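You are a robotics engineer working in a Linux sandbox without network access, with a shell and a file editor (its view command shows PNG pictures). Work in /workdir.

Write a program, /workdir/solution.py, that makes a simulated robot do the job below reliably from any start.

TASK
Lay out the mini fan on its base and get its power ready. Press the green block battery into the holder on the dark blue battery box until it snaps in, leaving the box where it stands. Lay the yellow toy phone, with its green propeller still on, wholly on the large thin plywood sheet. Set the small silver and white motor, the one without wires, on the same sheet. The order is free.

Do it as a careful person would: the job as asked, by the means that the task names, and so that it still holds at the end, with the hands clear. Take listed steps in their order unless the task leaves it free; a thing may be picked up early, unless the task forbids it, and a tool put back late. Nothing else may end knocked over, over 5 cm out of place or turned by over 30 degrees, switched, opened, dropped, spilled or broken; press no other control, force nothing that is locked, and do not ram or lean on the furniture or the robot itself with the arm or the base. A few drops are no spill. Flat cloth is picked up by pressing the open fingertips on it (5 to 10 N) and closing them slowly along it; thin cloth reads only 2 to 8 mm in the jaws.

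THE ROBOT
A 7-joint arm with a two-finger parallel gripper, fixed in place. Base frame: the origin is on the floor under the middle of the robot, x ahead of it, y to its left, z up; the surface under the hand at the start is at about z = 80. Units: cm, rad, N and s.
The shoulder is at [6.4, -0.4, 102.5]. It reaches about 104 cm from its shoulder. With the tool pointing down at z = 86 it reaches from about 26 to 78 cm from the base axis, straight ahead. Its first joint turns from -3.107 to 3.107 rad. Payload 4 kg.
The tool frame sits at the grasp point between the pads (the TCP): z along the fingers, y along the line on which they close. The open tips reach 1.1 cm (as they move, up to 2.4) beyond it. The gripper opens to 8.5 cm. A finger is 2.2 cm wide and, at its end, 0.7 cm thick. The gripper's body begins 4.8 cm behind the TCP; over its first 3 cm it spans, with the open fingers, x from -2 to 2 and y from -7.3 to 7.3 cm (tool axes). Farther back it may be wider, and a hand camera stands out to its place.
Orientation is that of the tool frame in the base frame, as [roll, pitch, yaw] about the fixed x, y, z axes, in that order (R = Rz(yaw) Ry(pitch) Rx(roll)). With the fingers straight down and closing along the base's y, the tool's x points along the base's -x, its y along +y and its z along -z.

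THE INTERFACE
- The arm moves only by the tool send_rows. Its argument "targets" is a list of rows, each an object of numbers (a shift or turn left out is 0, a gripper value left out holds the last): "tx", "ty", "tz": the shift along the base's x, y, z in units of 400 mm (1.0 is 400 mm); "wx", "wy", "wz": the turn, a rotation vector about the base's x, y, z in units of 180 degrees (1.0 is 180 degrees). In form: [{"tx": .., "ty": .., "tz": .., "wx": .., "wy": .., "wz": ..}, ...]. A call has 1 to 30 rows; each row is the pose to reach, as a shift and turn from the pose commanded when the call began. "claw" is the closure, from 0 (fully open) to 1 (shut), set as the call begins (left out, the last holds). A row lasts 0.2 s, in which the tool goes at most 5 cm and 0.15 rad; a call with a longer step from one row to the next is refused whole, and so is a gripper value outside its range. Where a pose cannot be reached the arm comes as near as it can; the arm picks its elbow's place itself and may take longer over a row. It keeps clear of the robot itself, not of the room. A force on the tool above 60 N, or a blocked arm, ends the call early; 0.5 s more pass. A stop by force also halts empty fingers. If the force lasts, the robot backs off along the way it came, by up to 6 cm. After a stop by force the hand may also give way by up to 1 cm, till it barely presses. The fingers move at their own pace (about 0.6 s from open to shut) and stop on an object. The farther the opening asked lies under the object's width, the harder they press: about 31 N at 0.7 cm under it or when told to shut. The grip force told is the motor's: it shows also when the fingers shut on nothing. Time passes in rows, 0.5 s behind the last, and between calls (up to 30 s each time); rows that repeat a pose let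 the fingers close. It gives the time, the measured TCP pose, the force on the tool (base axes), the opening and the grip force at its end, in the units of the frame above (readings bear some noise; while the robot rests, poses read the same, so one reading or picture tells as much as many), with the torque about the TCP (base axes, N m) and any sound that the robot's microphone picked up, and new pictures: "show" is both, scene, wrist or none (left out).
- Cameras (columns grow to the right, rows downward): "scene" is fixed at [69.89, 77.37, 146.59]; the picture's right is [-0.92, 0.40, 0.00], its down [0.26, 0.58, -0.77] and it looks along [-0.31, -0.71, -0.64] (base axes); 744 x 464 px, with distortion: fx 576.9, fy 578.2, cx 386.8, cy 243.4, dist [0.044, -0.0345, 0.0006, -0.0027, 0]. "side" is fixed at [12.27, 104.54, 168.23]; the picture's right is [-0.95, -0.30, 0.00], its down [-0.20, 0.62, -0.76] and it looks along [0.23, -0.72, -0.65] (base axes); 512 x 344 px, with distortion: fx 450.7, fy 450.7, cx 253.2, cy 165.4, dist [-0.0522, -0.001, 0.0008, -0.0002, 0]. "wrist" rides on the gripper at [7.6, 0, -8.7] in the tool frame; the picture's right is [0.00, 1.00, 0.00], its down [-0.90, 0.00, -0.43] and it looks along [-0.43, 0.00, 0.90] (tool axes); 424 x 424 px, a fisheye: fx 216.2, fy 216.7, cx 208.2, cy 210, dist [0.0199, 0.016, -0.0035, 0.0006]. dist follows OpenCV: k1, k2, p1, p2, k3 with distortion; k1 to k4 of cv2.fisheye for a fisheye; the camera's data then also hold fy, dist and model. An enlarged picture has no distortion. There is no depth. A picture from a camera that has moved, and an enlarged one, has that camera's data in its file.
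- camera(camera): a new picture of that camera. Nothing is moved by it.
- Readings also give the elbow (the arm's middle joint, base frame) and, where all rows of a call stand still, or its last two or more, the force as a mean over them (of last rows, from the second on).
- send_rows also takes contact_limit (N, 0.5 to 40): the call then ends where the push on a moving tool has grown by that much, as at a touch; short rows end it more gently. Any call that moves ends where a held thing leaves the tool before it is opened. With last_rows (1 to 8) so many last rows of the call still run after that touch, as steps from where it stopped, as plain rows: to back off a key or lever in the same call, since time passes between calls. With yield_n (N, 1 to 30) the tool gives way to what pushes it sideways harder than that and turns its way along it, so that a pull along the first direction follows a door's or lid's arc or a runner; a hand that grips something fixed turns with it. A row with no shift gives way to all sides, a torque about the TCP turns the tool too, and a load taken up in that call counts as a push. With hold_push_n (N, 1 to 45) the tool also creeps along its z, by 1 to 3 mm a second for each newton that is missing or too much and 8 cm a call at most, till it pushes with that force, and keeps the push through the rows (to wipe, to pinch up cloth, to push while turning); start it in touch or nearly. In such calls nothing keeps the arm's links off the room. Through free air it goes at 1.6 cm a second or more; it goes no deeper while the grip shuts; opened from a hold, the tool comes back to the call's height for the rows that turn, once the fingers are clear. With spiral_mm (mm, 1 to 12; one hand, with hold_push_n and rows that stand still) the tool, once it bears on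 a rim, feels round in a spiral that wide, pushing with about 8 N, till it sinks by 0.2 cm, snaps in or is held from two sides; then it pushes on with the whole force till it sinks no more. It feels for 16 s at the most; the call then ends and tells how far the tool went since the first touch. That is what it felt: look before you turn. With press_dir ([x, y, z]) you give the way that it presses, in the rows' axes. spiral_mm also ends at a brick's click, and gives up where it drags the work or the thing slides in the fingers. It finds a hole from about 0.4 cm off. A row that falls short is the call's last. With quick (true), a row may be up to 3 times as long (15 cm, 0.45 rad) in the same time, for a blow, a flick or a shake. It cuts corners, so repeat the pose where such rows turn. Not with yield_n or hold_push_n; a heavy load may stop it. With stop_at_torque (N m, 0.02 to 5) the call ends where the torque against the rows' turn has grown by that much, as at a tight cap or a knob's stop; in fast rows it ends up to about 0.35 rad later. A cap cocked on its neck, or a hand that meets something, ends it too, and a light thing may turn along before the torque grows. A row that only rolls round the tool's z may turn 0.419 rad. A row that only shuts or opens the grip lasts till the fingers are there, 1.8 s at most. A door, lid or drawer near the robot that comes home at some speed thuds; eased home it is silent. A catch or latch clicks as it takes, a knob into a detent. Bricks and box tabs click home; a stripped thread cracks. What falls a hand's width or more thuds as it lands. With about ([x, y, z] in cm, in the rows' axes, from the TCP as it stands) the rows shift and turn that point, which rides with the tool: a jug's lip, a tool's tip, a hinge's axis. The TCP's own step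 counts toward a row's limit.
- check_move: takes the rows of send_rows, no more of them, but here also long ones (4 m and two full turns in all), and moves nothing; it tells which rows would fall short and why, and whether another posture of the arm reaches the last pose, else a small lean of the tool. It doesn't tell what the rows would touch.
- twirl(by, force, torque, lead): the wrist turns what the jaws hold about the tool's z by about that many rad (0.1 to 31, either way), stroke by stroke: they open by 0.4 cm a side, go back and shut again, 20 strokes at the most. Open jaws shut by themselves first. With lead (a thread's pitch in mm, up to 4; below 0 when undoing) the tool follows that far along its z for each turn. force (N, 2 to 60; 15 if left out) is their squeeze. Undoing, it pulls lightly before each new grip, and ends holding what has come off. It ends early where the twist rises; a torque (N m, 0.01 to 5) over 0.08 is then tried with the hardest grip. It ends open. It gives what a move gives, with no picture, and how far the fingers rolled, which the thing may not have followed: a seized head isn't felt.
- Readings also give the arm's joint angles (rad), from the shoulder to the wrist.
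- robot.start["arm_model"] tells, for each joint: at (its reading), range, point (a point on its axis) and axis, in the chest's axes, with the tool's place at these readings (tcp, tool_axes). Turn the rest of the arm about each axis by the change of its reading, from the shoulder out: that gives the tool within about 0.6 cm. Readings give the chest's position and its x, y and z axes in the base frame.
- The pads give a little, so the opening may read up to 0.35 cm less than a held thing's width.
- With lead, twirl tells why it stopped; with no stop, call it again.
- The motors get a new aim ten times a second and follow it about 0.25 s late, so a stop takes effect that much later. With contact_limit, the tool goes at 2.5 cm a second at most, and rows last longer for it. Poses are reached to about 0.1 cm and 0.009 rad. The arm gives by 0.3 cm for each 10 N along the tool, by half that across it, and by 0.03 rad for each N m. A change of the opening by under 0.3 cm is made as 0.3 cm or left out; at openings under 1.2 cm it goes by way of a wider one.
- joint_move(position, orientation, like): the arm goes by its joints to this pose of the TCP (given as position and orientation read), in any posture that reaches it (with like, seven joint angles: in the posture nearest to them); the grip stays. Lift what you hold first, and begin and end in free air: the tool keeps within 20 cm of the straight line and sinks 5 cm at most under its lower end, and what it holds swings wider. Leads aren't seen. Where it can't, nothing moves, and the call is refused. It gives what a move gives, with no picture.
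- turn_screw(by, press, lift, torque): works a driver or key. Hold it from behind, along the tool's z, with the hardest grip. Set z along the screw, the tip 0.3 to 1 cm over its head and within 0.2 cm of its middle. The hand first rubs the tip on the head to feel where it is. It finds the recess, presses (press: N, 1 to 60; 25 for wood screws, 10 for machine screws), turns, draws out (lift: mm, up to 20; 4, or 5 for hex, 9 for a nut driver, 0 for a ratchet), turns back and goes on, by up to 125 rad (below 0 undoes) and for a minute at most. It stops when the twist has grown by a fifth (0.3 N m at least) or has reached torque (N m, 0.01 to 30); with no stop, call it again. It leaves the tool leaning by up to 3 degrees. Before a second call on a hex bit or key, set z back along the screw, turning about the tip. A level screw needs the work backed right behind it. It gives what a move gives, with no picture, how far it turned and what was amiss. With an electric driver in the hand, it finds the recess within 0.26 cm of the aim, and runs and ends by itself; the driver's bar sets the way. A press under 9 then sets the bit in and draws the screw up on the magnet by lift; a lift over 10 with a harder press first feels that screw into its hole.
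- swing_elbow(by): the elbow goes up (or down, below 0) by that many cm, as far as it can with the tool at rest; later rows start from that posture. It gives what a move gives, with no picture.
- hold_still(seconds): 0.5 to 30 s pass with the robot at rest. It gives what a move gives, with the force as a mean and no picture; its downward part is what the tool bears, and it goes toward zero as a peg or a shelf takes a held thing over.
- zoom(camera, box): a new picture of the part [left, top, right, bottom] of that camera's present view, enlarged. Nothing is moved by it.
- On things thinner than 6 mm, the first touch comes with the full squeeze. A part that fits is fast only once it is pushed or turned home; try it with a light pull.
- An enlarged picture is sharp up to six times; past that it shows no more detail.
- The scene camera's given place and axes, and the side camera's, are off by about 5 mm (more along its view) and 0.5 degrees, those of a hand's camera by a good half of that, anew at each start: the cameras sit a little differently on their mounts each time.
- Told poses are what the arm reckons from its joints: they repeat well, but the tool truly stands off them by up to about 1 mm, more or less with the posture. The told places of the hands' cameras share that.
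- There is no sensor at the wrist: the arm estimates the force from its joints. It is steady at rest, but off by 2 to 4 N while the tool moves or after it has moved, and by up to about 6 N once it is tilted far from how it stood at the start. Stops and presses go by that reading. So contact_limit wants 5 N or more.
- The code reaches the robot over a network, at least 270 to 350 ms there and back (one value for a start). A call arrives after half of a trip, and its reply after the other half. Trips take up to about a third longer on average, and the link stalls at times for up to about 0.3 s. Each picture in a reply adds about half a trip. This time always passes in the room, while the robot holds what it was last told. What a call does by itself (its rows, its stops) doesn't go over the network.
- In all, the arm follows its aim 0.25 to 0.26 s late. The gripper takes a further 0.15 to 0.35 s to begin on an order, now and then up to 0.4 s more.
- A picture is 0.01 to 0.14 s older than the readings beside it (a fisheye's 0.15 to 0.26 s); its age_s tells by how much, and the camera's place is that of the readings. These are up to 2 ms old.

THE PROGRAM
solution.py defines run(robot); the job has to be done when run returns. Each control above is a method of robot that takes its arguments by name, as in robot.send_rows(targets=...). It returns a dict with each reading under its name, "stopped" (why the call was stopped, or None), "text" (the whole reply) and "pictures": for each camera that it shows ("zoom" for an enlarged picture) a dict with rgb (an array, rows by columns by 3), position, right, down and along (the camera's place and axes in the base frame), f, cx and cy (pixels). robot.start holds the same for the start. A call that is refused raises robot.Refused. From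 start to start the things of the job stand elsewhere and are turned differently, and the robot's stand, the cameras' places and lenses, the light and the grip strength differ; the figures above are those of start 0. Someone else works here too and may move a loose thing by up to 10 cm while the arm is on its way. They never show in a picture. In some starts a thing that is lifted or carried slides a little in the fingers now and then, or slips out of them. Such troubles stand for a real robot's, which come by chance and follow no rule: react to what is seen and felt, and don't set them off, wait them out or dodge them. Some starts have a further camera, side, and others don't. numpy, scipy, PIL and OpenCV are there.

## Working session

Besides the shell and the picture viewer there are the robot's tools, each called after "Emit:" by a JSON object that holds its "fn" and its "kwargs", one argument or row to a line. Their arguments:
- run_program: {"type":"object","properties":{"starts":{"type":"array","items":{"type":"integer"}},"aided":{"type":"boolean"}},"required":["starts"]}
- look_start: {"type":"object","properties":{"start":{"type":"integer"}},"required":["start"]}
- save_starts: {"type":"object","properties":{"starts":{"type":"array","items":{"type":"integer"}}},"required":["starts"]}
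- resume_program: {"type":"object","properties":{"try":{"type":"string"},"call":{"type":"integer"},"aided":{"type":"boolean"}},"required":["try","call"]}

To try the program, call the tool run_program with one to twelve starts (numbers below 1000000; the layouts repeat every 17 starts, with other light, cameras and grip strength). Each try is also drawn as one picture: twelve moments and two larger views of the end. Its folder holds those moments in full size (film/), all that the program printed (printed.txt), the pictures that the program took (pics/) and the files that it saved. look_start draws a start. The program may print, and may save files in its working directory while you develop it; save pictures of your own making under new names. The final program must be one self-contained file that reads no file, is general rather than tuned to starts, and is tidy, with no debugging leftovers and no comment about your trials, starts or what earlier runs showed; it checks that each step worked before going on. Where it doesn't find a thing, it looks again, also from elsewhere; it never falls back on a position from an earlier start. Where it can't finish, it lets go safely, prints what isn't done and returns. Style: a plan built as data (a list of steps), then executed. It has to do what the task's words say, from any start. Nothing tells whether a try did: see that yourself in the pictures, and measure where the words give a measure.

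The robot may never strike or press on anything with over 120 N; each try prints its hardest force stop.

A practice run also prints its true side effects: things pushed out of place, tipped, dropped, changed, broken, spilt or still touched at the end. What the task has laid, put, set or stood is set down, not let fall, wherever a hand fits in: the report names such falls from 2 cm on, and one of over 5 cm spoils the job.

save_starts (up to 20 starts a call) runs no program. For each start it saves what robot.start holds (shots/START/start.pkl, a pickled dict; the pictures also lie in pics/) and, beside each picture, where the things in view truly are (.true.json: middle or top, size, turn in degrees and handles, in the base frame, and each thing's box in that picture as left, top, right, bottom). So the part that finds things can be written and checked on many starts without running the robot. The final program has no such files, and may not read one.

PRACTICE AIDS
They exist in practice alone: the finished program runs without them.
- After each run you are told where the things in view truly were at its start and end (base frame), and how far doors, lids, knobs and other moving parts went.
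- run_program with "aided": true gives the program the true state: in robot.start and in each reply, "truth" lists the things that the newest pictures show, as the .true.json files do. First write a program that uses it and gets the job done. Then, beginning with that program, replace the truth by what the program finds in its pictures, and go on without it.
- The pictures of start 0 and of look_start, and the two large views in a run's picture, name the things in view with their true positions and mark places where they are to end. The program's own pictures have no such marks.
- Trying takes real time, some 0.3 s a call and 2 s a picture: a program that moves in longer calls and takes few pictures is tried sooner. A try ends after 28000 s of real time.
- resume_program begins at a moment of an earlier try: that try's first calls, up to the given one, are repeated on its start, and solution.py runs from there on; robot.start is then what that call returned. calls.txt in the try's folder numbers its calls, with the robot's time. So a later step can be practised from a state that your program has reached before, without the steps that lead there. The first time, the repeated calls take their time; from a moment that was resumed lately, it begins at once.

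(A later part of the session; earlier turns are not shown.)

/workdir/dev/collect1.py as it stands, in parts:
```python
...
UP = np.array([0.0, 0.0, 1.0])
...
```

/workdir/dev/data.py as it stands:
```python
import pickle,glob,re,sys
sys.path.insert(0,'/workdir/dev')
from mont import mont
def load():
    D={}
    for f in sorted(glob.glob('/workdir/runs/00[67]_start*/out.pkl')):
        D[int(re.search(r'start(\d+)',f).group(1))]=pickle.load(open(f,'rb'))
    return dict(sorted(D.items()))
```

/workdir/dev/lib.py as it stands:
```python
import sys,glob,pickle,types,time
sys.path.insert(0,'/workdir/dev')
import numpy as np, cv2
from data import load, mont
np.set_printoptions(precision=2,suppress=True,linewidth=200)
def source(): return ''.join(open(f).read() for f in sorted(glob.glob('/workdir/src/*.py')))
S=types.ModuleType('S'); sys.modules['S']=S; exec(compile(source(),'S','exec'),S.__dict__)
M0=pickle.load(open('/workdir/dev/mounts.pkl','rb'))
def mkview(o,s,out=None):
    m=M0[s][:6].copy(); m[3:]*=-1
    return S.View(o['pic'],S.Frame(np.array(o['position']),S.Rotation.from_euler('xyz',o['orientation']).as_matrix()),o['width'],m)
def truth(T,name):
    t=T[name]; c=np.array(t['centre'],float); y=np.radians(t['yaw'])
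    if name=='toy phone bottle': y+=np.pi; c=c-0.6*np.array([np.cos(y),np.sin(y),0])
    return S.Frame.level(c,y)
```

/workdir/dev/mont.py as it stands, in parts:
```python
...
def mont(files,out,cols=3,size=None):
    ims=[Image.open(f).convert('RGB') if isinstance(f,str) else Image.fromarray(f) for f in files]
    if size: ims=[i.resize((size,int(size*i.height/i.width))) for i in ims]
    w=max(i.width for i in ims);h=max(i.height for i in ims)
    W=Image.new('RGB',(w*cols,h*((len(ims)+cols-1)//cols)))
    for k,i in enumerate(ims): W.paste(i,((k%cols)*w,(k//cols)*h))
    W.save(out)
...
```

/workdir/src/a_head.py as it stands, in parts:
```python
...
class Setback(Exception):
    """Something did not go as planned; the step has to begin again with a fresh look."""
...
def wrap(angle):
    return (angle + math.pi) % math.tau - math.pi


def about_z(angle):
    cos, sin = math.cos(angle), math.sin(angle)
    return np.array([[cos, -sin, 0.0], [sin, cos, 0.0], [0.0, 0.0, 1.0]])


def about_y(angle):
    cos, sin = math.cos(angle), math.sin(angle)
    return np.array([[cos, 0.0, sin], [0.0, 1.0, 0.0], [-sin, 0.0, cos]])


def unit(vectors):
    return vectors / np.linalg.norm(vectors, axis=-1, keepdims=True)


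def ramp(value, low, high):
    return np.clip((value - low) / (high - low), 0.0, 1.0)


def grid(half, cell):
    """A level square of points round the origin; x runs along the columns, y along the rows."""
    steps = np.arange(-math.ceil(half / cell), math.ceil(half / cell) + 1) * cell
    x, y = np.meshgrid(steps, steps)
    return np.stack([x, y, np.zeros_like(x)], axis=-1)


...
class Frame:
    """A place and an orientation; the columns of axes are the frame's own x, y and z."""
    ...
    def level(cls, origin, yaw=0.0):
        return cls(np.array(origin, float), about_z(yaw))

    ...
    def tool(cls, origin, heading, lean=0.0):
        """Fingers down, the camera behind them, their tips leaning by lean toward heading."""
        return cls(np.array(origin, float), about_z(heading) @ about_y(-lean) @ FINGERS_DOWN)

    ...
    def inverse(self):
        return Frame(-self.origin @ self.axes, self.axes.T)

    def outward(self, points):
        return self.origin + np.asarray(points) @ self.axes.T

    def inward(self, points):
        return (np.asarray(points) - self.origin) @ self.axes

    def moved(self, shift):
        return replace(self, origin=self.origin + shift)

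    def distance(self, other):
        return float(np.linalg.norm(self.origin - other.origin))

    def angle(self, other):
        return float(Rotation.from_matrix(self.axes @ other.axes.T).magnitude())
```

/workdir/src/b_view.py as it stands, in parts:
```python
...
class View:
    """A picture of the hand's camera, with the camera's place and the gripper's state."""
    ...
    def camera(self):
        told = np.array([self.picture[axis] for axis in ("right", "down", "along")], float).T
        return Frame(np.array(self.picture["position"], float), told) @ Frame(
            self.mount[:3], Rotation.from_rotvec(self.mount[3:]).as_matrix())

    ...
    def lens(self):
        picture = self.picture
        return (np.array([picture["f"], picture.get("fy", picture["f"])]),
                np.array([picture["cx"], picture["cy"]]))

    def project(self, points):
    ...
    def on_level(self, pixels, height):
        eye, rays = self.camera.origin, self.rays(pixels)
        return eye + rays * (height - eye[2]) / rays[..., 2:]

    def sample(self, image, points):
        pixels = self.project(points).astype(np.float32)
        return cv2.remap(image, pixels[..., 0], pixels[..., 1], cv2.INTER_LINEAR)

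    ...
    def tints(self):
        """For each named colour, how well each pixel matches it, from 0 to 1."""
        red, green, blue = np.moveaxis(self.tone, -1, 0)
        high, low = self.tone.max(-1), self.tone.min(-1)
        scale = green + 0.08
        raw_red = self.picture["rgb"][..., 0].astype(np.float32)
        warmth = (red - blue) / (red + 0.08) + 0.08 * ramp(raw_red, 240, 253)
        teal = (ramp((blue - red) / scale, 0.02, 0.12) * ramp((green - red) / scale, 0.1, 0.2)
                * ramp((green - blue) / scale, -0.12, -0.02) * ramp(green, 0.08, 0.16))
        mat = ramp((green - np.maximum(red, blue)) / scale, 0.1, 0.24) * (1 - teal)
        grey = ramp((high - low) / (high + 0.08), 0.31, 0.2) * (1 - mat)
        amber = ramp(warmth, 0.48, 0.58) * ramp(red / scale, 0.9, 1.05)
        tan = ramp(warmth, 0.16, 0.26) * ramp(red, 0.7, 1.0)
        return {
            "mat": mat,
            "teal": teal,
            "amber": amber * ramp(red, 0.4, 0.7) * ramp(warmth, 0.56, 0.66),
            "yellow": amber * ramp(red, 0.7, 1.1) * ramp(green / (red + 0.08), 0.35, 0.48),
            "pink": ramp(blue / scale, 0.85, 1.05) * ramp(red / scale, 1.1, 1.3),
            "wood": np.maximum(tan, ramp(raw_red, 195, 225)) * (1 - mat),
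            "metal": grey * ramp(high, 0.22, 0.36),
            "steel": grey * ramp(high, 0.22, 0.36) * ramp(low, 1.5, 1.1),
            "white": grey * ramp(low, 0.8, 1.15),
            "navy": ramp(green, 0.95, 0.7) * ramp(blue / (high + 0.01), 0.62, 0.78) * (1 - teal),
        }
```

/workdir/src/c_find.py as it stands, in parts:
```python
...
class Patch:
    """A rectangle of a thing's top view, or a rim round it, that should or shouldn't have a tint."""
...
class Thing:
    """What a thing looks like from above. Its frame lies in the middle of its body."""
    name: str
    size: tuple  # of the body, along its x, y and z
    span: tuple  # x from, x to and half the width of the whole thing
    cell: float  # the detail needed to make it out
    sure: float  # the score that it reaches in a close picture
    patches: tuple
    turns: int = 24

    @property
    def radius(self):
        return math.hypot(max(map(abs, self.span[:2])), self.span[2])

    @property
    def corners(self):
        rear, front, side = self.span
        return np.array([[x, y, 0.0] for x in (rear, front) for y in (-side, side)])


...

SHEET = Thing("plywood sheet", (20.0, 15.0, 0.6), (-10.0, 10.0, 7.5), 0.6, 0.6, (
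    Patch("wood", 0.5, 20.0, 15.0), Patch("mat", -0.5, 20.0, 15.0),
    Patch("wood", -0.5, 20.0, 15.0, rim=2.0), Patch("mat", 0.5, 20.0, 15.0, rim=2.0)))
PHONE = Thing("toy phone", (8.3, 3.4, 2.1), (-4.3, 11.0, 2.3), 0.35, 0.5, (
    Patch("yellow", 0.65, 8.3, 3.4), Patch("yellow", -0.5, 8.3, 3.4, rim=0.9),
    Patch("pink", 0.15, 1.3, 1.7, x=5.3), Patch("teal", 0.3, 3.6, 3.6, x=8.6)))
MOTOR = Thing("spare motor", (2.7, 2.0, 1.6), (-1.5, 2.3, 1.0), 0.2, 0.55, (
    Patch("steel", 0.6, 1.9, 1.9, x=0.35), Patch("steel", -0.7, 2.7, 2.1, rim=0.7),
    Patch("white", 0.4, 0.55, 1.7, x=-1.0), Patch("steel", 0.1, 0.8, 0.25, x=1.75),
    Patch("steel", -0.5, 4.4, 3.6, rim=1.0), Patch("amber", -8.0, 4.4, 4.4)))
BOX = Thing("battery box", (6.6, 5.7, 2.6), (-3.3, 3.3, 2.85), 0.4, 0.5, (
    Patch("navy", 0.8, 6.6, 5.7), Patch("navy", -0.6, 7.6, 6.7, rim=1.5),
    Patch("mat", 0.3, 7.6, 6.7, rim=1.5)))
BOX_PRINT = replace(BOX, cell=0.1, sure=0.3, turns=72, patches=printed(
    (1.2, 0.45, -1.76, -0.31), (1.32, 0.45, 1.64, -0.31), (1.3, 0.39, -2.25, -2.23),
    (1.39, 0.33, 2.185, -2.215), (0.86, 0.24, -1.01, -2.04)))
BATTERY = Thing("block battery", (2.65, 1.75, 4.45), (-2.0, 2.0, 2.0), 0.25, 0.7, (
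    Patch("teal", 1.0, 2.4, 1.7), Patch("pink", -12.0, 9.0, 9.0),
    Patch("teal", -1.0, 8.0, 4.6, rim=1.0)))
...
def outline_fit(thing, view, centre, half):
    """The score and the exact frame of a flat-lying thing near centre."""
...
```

View /workdir/pics/a.png

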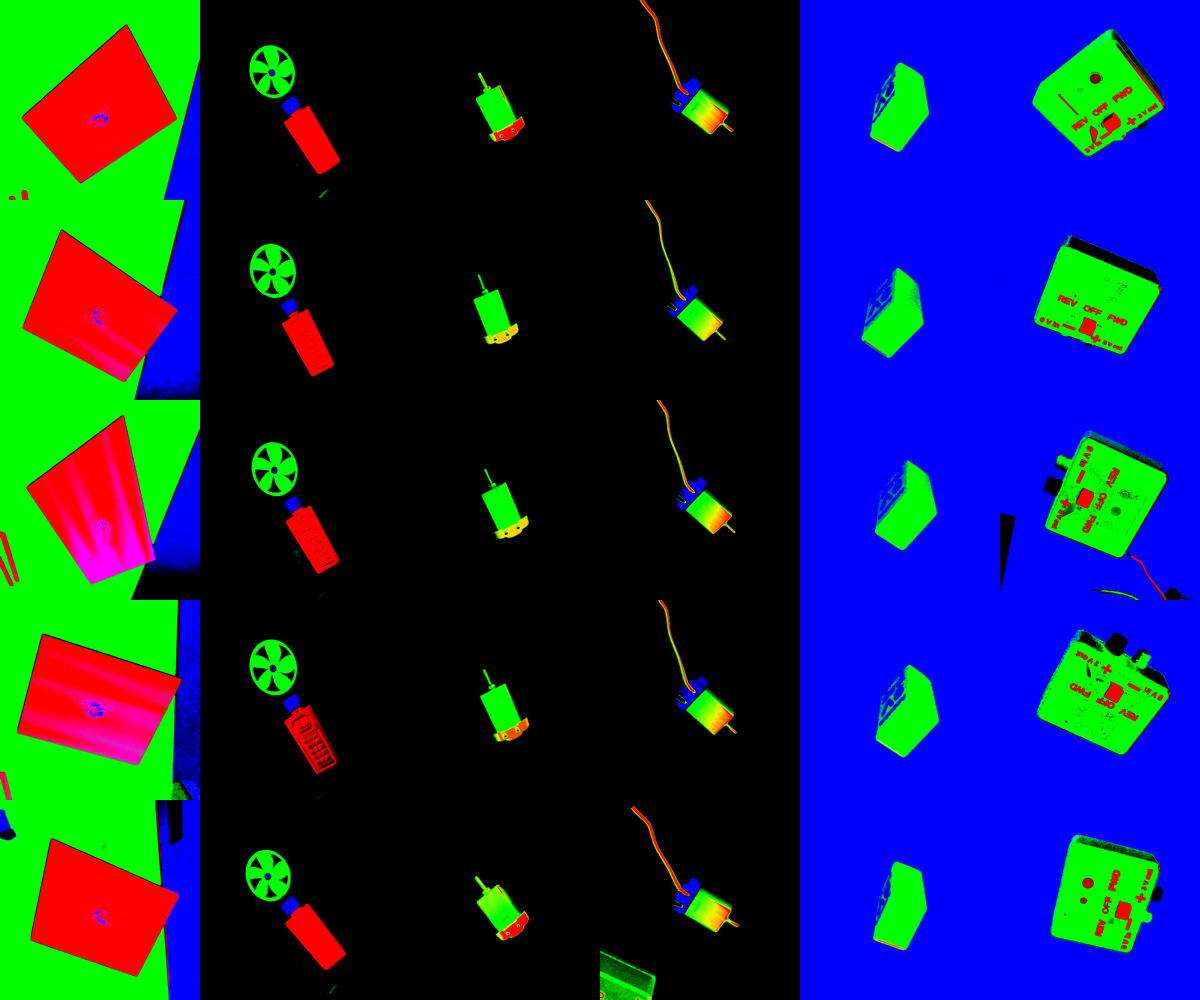

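```bash
cd /workdir && python - <<'E'
p='src/c_find.py'; s=open(p).read()
s=s.replace('''    Patch("steel", -0.5, 4.4, 3.6, rim=1.0), Patch("amber", -8.0, 4.4, 4.4)))''','''    Patch("amber", -8.0, 4.4, 4.4), Patch("metal", -1.2, 4.4, 3.4, rim=1.0)))
MOTOR_ON_SHEET = replace(MOTOR, patches=MOTOR.patches[:-1])''')
open(p,'w').write(s)
E
cat > src/d_battery.py <<'E'


# --------------------------------------------------------------------------- the battery's shape

BATTERY_ROUNDING = 0.15
TERMINAL_LENGTH = 0.35  # the terminals stand out from the body's -z face
BATTERY_FOOT = BATTERY.size[2] / 2 + TERMINAL_LENGTH
BATTERY_CORNERS = np.array(list(itertools.product((-1, 1), repeat=3))) * (
    np.array(BATTERY.size) / 2 - BATTERY_ROUNDING)
STANCES = (  # the battery's axes in a level frame, and the height of its middle
    (np.eye(3), BATTERY_FOOT),
    (np.array([[0.0, 0.0, 1.0], [1.0, 0.0, 0.0], [0.0, 1.0, 0.0]]), BATTERY.size[1] / 2),
    (about_y(math.pi / 2), BATTERY.size[0] / 2))
COMPASS = np.array([about_z(angle)[:2, 0] for angle in np.linspace(0.0, math.tau, 60, endpoint=False)])


class Silhouette:
    """The teal shape nearest to a point, described by how far it extends in each direction."""

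    def __init__(self, view, near):
        self.view = view
        self.pixel = float(view.camera.inward(near)[2] / view.lens[0][0])
        brush = cv2.getStructuringElement(cv2.MORPH_ELLIPSE, (int(0.1 / self.pixel) * 2 + 1,) * 2)
        teal = cv2.morphologyEx((view.tints["teal"] > 0.5).astype(np.uint8), cv2.MORPH_CLOSE, brush)
        teal = cv2.morphologyEx(teal, cv2.MORPH_OPEN, brush)
        shapes = [shape for shape in cv2.findContours(teal, cv2.RETR_EXTERNAL, cv2.CHAIN_APPROX_SIMPLE)[0]
                  if cv2.contourArea(shape) * self.pixel ** 2 > 2.0]
        spot = tuple(view.project(near).tolist())
        nearest = max(shapes, key=lambda shape: cv2.pointPolygonTest(shape, spot, True), default=None)
        self.found = nearest is not None
        if self.found:
            self.middle = nearest[:, 0].mean(axis=0)
            self.extents = (nearest[:, 0] @ COMPASS.T).max(axis=0) + 0.5

    def misfit(self, battery, floor=-math.inf):
        """How far the battery's outline at this frame lies from the shape, where it is above floor."""
        corners = battery.outward(BATTERY_CORNERS)
        radius = BATTERY_ROUNDING * self.view.lens[0][0] / self.view.camera.inward(corners)[:, 2:]
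        extents = self.view.project(corners) @ COMPASS.T + radius
        seen = corners[extents.argmax(axis=0), 2] > floor
        return (extents.max(axis=0) - self.extents) * self.pixel * seen

    def fit(self, frame_of, guess, doubt=math.inf, floor=-math.inf):
        """The score and frame for the values that match best; doubt is how far they may stray."""
        def residuals(values):
            return np.r_[self.misfit(frame_of(values), floor) / 0.04, (values - guess) / doubt]

        battery = frame_of(least_squares(residuals, guess, loss="soft_l1", diff_step=1e-4, max_nfev=30).x)
        return 1.0 - 3.0 * float(np.abs(self.misfit(battery, floor)).mean()), battery


def loose_battery_fit(view, near, table):
    """The score and frame of the battery as it stands or lies on the table."""
    shape = Silhouette(view, near)
    if not shape.found:
        return 0.0, Frame.level(near)

    def resting(axes, height):
        return lambda values: Frame(np.r_[values[:2], table + height], about_z(values[2]) @ axes)

    return max((shape.fit(resting(axes, height), np.r_[view.on_level(shape.middle, table + height)[:2], yaw])
                for axes, height in STANCES for yaw in (0.4, 1.2, 2.0, 2.8)), key=lambda fit: fit[0])
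E
cat > dev/t10.py <<'E'
from lib import *
D=load(); R=[]
for s,(out,T) in D.items():
    for o in out:
        if o['tag'] not in ('battery',): continue
        t0=time.time()
        v=mkview(o,s); fr=truth(T,'rechargeable block battery')
        sc,f=S.loose_battery_fit(v,fr.origin+[.5,-.4,0],80+M0[s][6])
        R.append([s,*(f.origin-fr.origin),np.degrees(S.wrap(2*(f.yaw-fr.yaw))/2),sc,time.time()-t0])
print(np.array(R).T)
for s,(out,T) in D.items():
    o=[o for o in out if o['tag']=='phone'][0]; v=mkview(o,s); fr=truth(T,'toy phone bottle')
    o=[o for o in out if o['tag']=='sheet'][0]; v2=mkview(o,s); f2=truth(T,'plywood sheet')
    print(s,round(S.loose_battery_fit(v,fr.outward([8.6,0,0]),80)[0],2), round(S.outline_fit(S.MOTOR_ON_SHEET,v2,f2.origin+[0,0,1.1],8)[0],2),end=' | ')
E
python dev/t10.py; python dev/t4.py | head -10 | cut -d'|' -f1,4
```

```text
[[ 1.    1.    2.    2.    5.    5.    6.    6.    7.    7.    8.    8.   10.   10.   12.   12.   14.   14.   15.   15.  ]
 [ 0.01  0.03 -0.04  0.01 -0.04 -0.05 -0.03 -0.   -0.1  -0.06 -0.01  0.08 -0.04 -0.03 -0.   -0.01 -0.07 -0.02 -0.01 -0.  ]
 [-0.    0.02  0.01  0.    0.11  0.08 -0.01  0.04 -0.08 -0.02 -0.06  0.02 -0.06 -0.03  0.01 -0.01  0.1   0.1   0.04  0.04]
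 [ 0.17  0.17  0.16  0.16  0.15  0.15  0.15  0.15  0.28  0.28  0.27  0.27  0.27  0.27  0.16  0.16  0.13  0.13  0.19  0.19]
 [ 0.89 -0.34  0.73 -0.37  0.51 -0.28  1.04 -0.29  1.59 -0.34  0.32 -0.29  0.69 -0.24  0.85 -0.22  0.78  0.1   0.64 -0.17]
 [ 0.86  0.88  0.88  0.92  0.81  0.88  0.76  0.89  0.83  0.87  0.83  0.7   0.89  0.89  0.87  0.89  0.89  0.9   0.87  0.9 ]
 [ 0.1   0.09  0.09  0.08  0.1   0.1   0.1   0.1   0.1   0.1   0.09  0.09  0.09  0.1   0.09  0.1   0.1   0.09  0.09  0.09]]
1 0.29 0.36 | 2 0.3 0.35 | 5 0.3 0.36 | 6 0.28 0.55 | 7 0.3 0.44 | 8 0.32 0.41 | 10 0.3 0.28 | 12 0.29 0.43 | 14 0.3 0.32 | 15 0.31 0.34 |  1 | motor [0.63 0.81 0.  ] x0.56[53.  7.] 
 2 | motor [0.65 0.84 0.79] x0.65[58.  8.] 
 5 | motor [0.46 0.61 0.57] x0.50[87. 46.] 
 6 | motor [0.4  0.62 0.48] x0.58[58. 13.] 
 7 | motor [0.57 0.57 0.62] x0.65[58. 13.] 
 8 | motor [0.72 0.79 0.64] x0.51[63.  3.] 
10 | motor [0.74 0.87 0.57] x0.62[63.  3.] 
12 | motor [0.59 0.74 0.72] x0.62[58.  8.] 
14 | motor [0.68 0.87 0.52] x0.63[58.  3.] 
15 | motor [0.71 0.82 0.79] x0.65[ 83. -15.] 
```

```bash
cd /workdir && cat > dev/t11.py <<'E'
from lib import *
import itertools
D=load(); L=[]
for s,(out,T) in D.items():
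    for o in out:
        if o['tag']=='battery':
            v=mkview(o,s); fr=truth(T,'rechargeable block battery'); L.append((S.Silhouette(v,fr.origin),fr,80+M0[s][6],s))
def res(p):
    S.BATTERY_ROUNDING=p[3]; S.BATTERY_CORNERS=np.array(list(itertools.product((-1,1),repeat=3)))*(p[:3]/2-p[3])
    r=[]
    for k,(sh,fr,tz,s) in enumerate(L):
        q=p[5+3*(k//2):8+3*(k//2)]
        r.append(sh.misfit(S.Frame.level([fr.origin[0]+q[0],fr.origin[1]+q[1],tz+p[4]],fr.yaw+q[2])))
    return np.concatenate(r)
sol=S.least_squares(res,np.r_[2.65,1.75,4.45,.15,2.575,np.zeros(30)],loss='soft_l1',f_scale=0.02)
print(sol.x[:5].round(3).tolist(),sol.x[5:].reshape(-1,3).T,np.abs(sol.fun).reshape(20,-1).mean(1))
ims=[]
for k in (0,1,4,5,6,7,8,11):
    sh,fr,tz,s=L[k]; q=sol.x[5+3*(k//2):8+3*(k//2)]; f=S.Frame.level([fr.origin[0]+q[0],fr.origin[1]+q[1],tz+sol.x[4]],fr.yaw+q[2])
    im=np.ascontiguousarray(sh.view.picture['rgb']).copy(); m=(sh.view.tints['teal']>.5).astype(np.uint8)
    im[cv2.morphologyEx(m,cv2.MORPH_GRADIENT,np.ones((2,2),np.uint8))>0]=(255,0,0)
    for c in sh.view.project(f.outward(S.BATTERY_CORNERS)): cv2.circle(im,tuple(c.round().astype(int)),int(sol.x[3]/sh.pixel),(255,255,0),1)
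    ims.append(im[90:340,100:330])
mont(ims,'pics/a.png',4,330)
E
python dev/t11.py
```

```text
[2.62, 1.707, 4.522, 0.208, 2.605] [[ 0.02 -0.01 -0.05 -0.02 -0.08 -0.01 -0.04 -0.01 -0.04 -0.01]
 [ 0.   -0.    0.08  0.01 -0.06 -0.03 -0.05 -0.01  0.09  0.03]
 [ 0.    0.    0.01 -0.    0.   -0.    0.    0.01  0.01  0.  ]] [0.02 0.01 0.03 0.01 0.04 0.01 0.05 0.01 0.03 0.02 0.03 0.12 0.01 0.01 0.02 0.01 0.01 0.01 0.02 0.01]
```

View /workdir/pics/a.png

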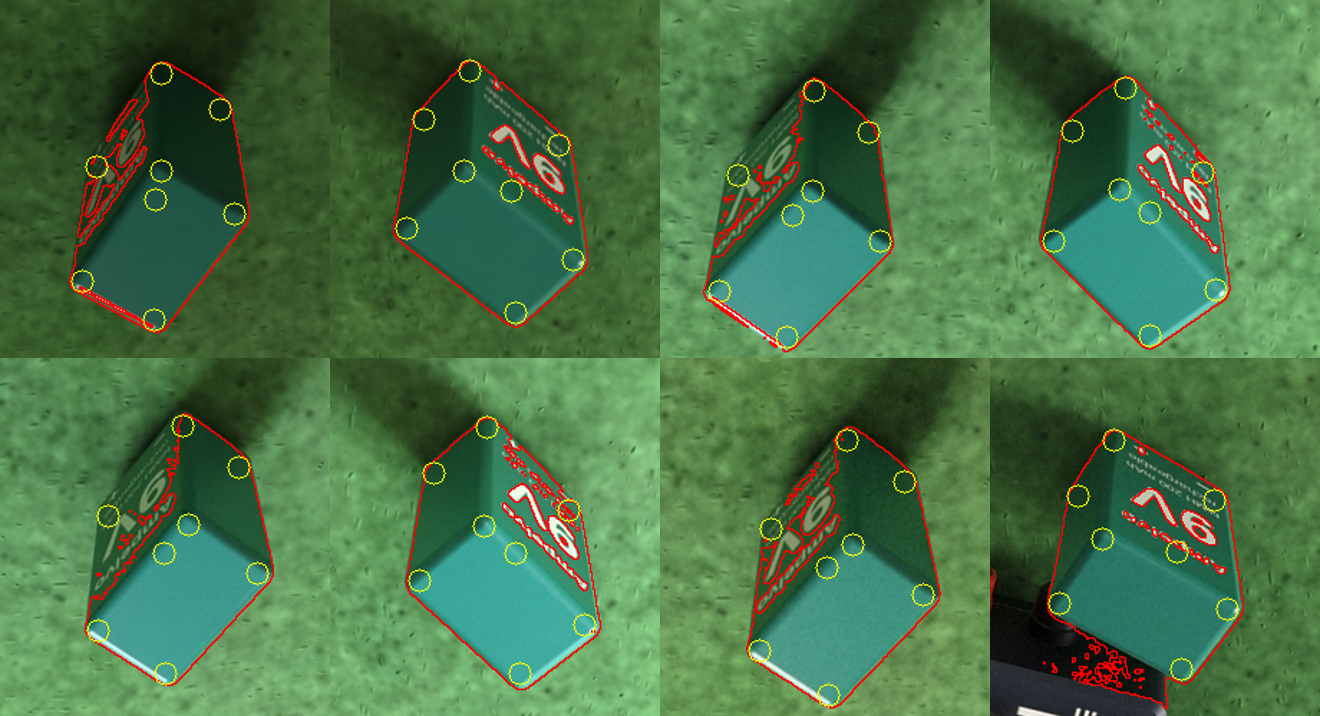

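```bash
cd /workdir && python - <<'E'
p='src/c_find.py'; s=open(p).read()
s=s.replace('''    size: tuple  # of the body, along its x, y and z
    span: tuple  # x from, x to and half the width of the whole thing
    cell: float  # the detail needed to make it out
''','''    size: tuple  # of the body, along its x, y and z
    span: tuple  # x from, x to and half the width of the whole thing
    level: float  # how high its frame lies over what it rests on
    cell: float  # the detail needed to make it out
''').replace('"""What a thing looks like from above. Its frame lies in the middle of its body."""','"""What a thing looks like from above. Its frame lies over the middle of its body."""')
s=s.replace("(-10.0, 10.0, 7.5), 0.6, 0.6,","(-10.0, 10.0, 7.5), 0.6, 0.6, 0.6,")
s=s.replace("(-4.3, 11.0, 2.3), 0.35, 0.5,","(-4.3, 11.0, 2.3), 1.05, 0.35, 0.5,")
s=s.replace("(-1.5, 2.3, 1.0), 0.2, 0.55,","(-1.5, 2.3, 1.0), 0.8, 0.2, 0.58,")
s=s.replace("(-3.3, 3.3, 2.85), 0.4, 0.5,","(-3.3, 3.3, 2.85), 2.6, 0.4, 0.3,")
s=s.replace("cell=0.1, sure=0.3, turns","cell=0.1, turns")
s=s.replace('(2.65, 1.75, 4.45), (-2.0, 2.0, 2.0), 0.25, 0.7,','(2.62, 1.71, 4.5), (-2.0, 2.0, 2.0), 2.0, 0.25, 0.6,')
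open(p,'w').write(s)
p='src/d_battery.py'; s=open(p).read()
s=s.replace("BATTERY_ROUNDING = 0.15","BATTERY_ROUNDING = 0.2").replace("TERMINAL_LENGTH = 0.35","TERMINAL_LENGTH = 0.33")
s+='''

def held_battery_fit(view, hold):
    """The score and the battery's frame in the tool's, where it may have slid between the pads."""
    shape = Silhouette(view, view.tool.outward(hold.origin))
    if not shape.found:
        return 0.0, hold

    def slid(values):
        return view.tool @ Frame(hold.origin + values[:3], about_y(values[3]) @ hold.axes)

    score, battery = shape.fit(slid, np.zeros(4), doubt=np.array([0.1, 0.1, 0.2, 0.04]))
    return score, view.tool.inverse() @ battery
'''
open(p,'w').write(s)
p='src/b_view.py'; s=open(p).read()
s=s.replace("ramp(green, 0.08, 0.16))","ramp(green, 0.14, 0.24))")
open(p,'w').write(s)
E
cat > src/e_calib.py <<'E'


# --------------------------------------------------------------------------- calibration on the felt

FELT_CELL = 0.05


def felt_grain(view, points):
    green = cv2.GaussianBlur(view.picture["rgb"][..., 1].astype(np.float32), (0, 0), 0.7)
    flat = view.sample(green, points)
    shade = cv2.GaussianBlur(flat, (0, 0), 6.0)
    return (cv2.GaussianBlur(flat, (0, 0), 1.0) - shade) / (shade + 5.0)


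def parabola_peak(before, best, after):
    return 0.5 * (before - after) / (before - 2 * best + after)


def felt_matches(first, second, centre, patch=16, stray=26):
    """The pixels at which two views show the same specks of the felt, as two arrays."""
    points = centre + grid(6.0, FELT_CELL)
    known, other = felt_grain(first, points), felt_grain(second, points)
    wide = patch + stray
    pairs = []
    for row, column in itertools.product(range(wide, len(points) - wide, 14), repeat=2):
        scores = cv2.matchTemplate(
            other[row - wide:row + wide + 1, column - wide:column + wide + 1],
            known[row - patch:row + patch + 1, column - patch:column + patch + 1], cv2.TM_CCOEFF_NORMED)
        y, x = np.unravel_index(scores.argmax(), scores.shape)
        if scores[y, x] > 0.55 and 0 < min(x, y) and max(x, y) < 2 * stray:
            shift = [x - stray + parabola_peak(*scores[y, x - 1:x + 2]),
                     y - stray + parabola_peak(*scores[y - 1:y + 2, x]), 0.0]
            point = points[row, column]
            pairs.append((first.project(point), second.project(point + FELT_CELL * np.array(shift))))
    return np.reshape(pairs, (-1, 2, 2)).transpose(1, 0, 2)


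def calibration(views, centre):
    """The camera's mount and the table's height at which all views of the felt agree."""
    matches = [felt_matches(views[0], view, centre) for view in views[1:]]
    if sum(len(pixels) > 15 for pixels, _ in matches) < len(matches) - 1:
        raise Setback("the views of the felt do not match")

    def residuals(values):
        mount, table, wobbles = values[:6], centre[2] + values[6], values[7:].reshape(-1, 3)

        def on_table(index, pixels):
            wobble = wobbles[index]
            return (replace(views[index], mount=mount).on_level(pixels, table - wobble[2]) + wobble)[:, :2]

        gaps = [on_table(0, first) - on_table(index, second)
                for index, (first, second) in enumerate(matches, 1)]
        return np.r_[np.concatenate(gaps).ravel() / 0.03, wobbles.ravel() / 0.03,
                     mount[:3] / 0.3, mount[3:] / 0.006, values[6] / 0.3]

    values = least_squares(residuals, np.zeros(7 + 3 * len(views)), loss="soft_l1", x_scale="jac").x
    return values[:6], centre[2] + values[6]
E
cat > src/f_arm.py <<'E'


# --------------------------------------------------------------------------- the arm and its camera

CLEAR = 8.0  # an empty hand travels with all its parts this high over the table
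CABINET_DEPTH = 21.0  # a wall cabinet hangs over so much of the back of the bench ...
CABINET_HEIGHT = 22.5  # ... this high over it
FINGERTIPS = np.array([[x, 0.0, TIP] for x in (-FINGER_HALF_WIDTH, FINGER_HALF_WIDTH)])
HAND = np.array(  # points on the gripper's body, its cameras and the wrist, in the tool's frame
    [[x, y, z] for x in (-2.0, 2.0) for y in (-7.3, 7.3) for z in (-4.8, -8.0)]
    + [[x, y, z] for x in (-6.5, 9.2) for y in (-2.0, 2.0) for z in (-8.0, -11.5)]
    + [[9.0, y, z] for y in (-4.5, 4.5) for z in (-15.0, -19.0)]
    + [[4.8 * x, 4.8 * y, -z] for x, y in COMPASS[::5] for z in range(12, 37, 3)])


def best(options, complaint):
    """The choice with the lowest cost among (cost, choice); an infinite cost rules it out."""
    cost, choice = min(options, key=lambda option: option[0], default=(math.inf, None))
    if cost == math.inf:
        raise Setback(complaint)
    return choice


class Arm:
    """Moves the tool along straight lines, and knows which poses are within easy reach."""

    def __init__(self, robot):
        self.robot, self.reading = robot, robot.start
        model = robot.start["arm_model"]
        joints = np.array(model["point"])
        self.shoulder = robot.start["chest position"] + np.r_[joints[0, :2], joints[1, 2]]
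        self.upper_arm, self.forearm, self.hand = np.linalg.norm(
            np.diff([joints[1], joints[3], joints[5], model["tcp"]], axis=0), axis=1)
        self.table = 80.0
        self.bench_back = math.inf
        self.sounds = ""

    def call(self, control, **arguments):
        try:
            self.reading = getattr(self.robot, control)(**arguments)
        except self.robot.Refused as refusal:
            raise Setback(f"{control} was refused: {refusal}") from refusal
        self.sounds += str(self.reading.get("heard") or "")
        return self.reading

    @property
    def pose(self):
        return Frame(np.array(self.reading["position"], float),
                     Rotation.from_euler("xyz", self.reading["orientation"]).as_matrix())

    @property
    def opening(self):
        return self.reading["gripper_width"]

    @property
    def upward_force(self):
        return self.reading["wrist_force"][2]

    def posture(self, pose):
        """Reach and bearing of the wrist, its twist (0 at the joint's stop) and its bend, elbow up."""
        fingers = pose.axes[:, 2]
        span = pose.origin - self.hand * fingers - self.shoulder
        reach, bearing = np.linalg.norm(span), math.atan2(span[1], span[0])
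        cosine = (reach ** 2 + self.forearm ** 2 - self.upper_arm ** 2) / (2 * reach * self.forearm)
        slope = math.asin(span[2] / reach) - math.acos(np.clip(cosine, -1.0, 1.0))
        forearm = about_z(bearing) @ [math.cos(slope), 0.0, math.sin(slope)] @ pose.axes
        return reach, bearing, math.atan2(-forearm[1], -forearm[0]) % math.tau, math.acos(forearm[2])

    def strain(self, pose):
        """0 for an easy pose, more near a limit of the arm or the room, infinite beyond one."""
        reach, _, twist, bend = self.posture(pose)
        x, _, z = pose.outward(HAND).T
        to_cabinet = np.maximum(self.bench_back - CABINET_DEPTH - x, self.table + CABINET_HEIGHT - z)
        slack = np.array([(self.upper_arm + self.forearm - 1.2 - reach) / 5.0, (reach - 26.0) / 6.0,
                          (abs(wrap(twist)) - 0.17) / 0.4, (2.0 - bend) / 0.3,
                          (z.min() - self.table - 1.0) / 4.0, to_cabinet.min() / 3.0])
        return math.inf if slack.min() < 0 else float(np.sum((1 - np.minimum(slack, 1)) ** 2))

    def effort(self, pose):
        """A small cost for the turn that it takes to come to the pose."""
        return 0.05 * abs(self.posture(pose)[2] - self.posture(self.pose)[2])

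    def cleared(self, pose):
        """The pose, raised if need be so that the hand passes over all things on the bench."""
        lowest = pose.outward(np.vstack([HAND, FINGERTIPS]))[:, 2].min()
        return pose.moved(max(self.table + CLEAR - lowest, 0.0) * UP)

    def line(self, start, goal, step=4.0):
        """The rows' poses from start to goal, turning the way that avoids the wrist's stop."""
        _, old_bearing, old_twist, _ = self.posture(start)
        _, new_bearing, new_twist, _ = self.posture(goal)
        about = new_twist - old_twist + new_bearing - old_bearing
        spin = wrap(goal.yaw - start.yaw)
        if abs(spin) > 0.3:
            spin = about + wrap(spin - about)
        tilt = Rotation.from_matrix((about_z(spin) @ start.axes).T @ goal.axes).as_rotvec()
        rows = math.ceil(max(start.distance(goal) / step, (abs(spin) + np.linalg.norm(tilt)) / 0.14, 1))
        return [Frame(start.origin + share * (goal.origin - start.origin),
                      about_z(share * spin) @ start.axes @ Rotation.from_rotvec(share * tilt).as_matrix())
                for share in np.linspace(0.0, 1.0, rows + 1)[1:]]

    def route(self, goal):
        """A line to the goal, or if that is too hard a detour that turns at an easy distance."""
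        start = self.pose

        def drawn_in(pose, radius):
            outward = (pose.origin - self.shoulder) * [1.0, 1.0, 0.0]
            return pose.moved(radius * unit(outward) - outward)

        def through(*stops):
            return [pose for leg in itertools.pairwise([start, *stops, goal]) for pose in self.line(*leg)]

        routes = [through()] + [through(drawn_in(start, radius), drawn_in(goal, radius)) for radius in (56, 46)]
        return min(routes, key=lambda poses: (sum(self.strain(pose) == math.inf for pose in poses), len(poses)))

    def follow(self, poses, **options):
        """Sends the poses as rows; tells why the arm stopped early, or None."""
        base = self.pose
        for first in range(0, len(poses), 20):
            part = poses[first:first + 20]
            rows = [np.r_[(pose.origin - base.origin) / 40.0,
                          Rotation.from_matrix(pose.axes @ base.axes.T).as_rotvec() / math.pi] for pose in part]
            self.call("send_rows", **options,
                      targets=[dict(zip(("tx", "ty", "tz", "wx", "wy", "wz"), row.tolist())) for row in rows])
            if self.reading["stopped"]:
                return self.reading["stopped"]
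            base = part[-1]
        return None

    def go(self, goal, poses=None):
        """Moves through free air to the goal."""
        stopped = self.follow(poses or self.route(goal))
        if stopped:
            raise Setback(stopped)
        if self.pose.distance(goal) > 1.5 or self.pose.angle(goal) > 0.1:
            raise Setback("the arm fell short of its goal")

    def settle(self, goal):
        """Goes to a goal near by and corrects what is left of the error."""
        for _ in range(4):
            if self.pose.distance(goal) < 0.03 and self.pose.angle(goal) < 0.005:
                break
            self.go(goal, self.line(self.pose, goal, step=1.0))

    def shift(self, offset, step=2.0, **options):
        return self.follow(self.line(self.pose, self.pose.moved(offset), step), **options)

    def feel_down(self, height, step=0.2, force=6.0):
        """Lowers the TCP to the height or until it touches; tells by how much it stayed above."""
        self.shift((height - self.pose.origin[2]) * UP, step, contact_limit=force)
        return self.pose.origin[2] - height

    def rise(self):
        climb = self.cleared(self.pose).origin - self.pose.origin
        if climb[2] > 0.5:
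            self.shift(climb)

    def travel(self, goal):
        self.rise()
        self.go(goal)

    def set_opening(self, opening):
        claw = float(np.clip(1.0 - opening / FULL_OPENING, 0.0, 1.0))
        self.call("send_rows", targets=[{}] * 3, claw=claw)

    def unfold(self, goal):
        """Goes to the goal by the joints, into the elbow-up posture that posture() describes."""
        _, bearing, twist, _ = self.posture(goal)
        self.call("joint_move", position=goal.origin.tolist(),
                  orientation=Rotation.from_matrix(goal.axes).as_euler("xyz").tolist(),
                  like=[bearing, 0.45, 0.0, 1.15, 0.0, 1.55, twist - math.pi])


class Camera:
    """The hand's camera."""

    def __init__(self, arm):
        self.arm = arm
        self.mount = np.zeros(6)
        self.first = self.view_of("wrist")
        self.offset = self.first.tool.inward(self.first.camera.origin)

    def view_of(self, name):
        return View(self.arm.reading["pictures"][name], self.arm.pose, self.arm.opening, self.mount)

    def wide_view(self):
        self.arm.call("camera", camera="wrist")
        return self.view_of("wrist")

    def close_view(self, point, radius):
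        """An enlarged picture of what lies within the radius of the point."""
        local = self.arm.pose.inward(point)
        size = np.array(self.first.picture["rgb"].shape[1::-1])
        half = self.first.lens[0][0] * math.atan(radius / np.linalg.norm(local - self.offset))
        half = int(np.clip(half, 30, 0.4 * size.min()))
        middle = np.clip(self.first.project(self.first.tool.outward(local)), half, size - half).astype(int)
        self.arm.call("zoom", camera="wrist", box=np.r_[middle - half, middle + half].tolist())
        return self.view_of("zoom")

    def aimed(self, point, heading, lean, distance, tilt):
        """The tool's pose from which the camera sees the point at this distance and tilt."""
        eye = point + distance * about_z(heading) @ [-math.sin(tilt), 0.0, math.cos(tilt)]
        pose = Frame.tool(eye, heading, lean)
        return self.arm.cleared(pose.moved(-pose.axes @ self.offset))

    def vantage(self, point, distance, tilt):
        """An easy pose for a look at the point."""
        arm = self.arm
        poses = [self.aimed(point, arm.pose.yaw + turn, lean, distance, tilt + 0.7 * lean)
                 for turn in np.linspace(0.0, math.tau, 16, endpoint=False)
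                 for lean in (0.0, 0.15, 0.3, 0.5, 0.7, -0.2)]
        return best(((arm.strain(pose) + arm.effort(pose) + abs(pose.lean), pose) for pose in poses),
                    "there is no pose from which to look")
E
```

```text
(no output)
```

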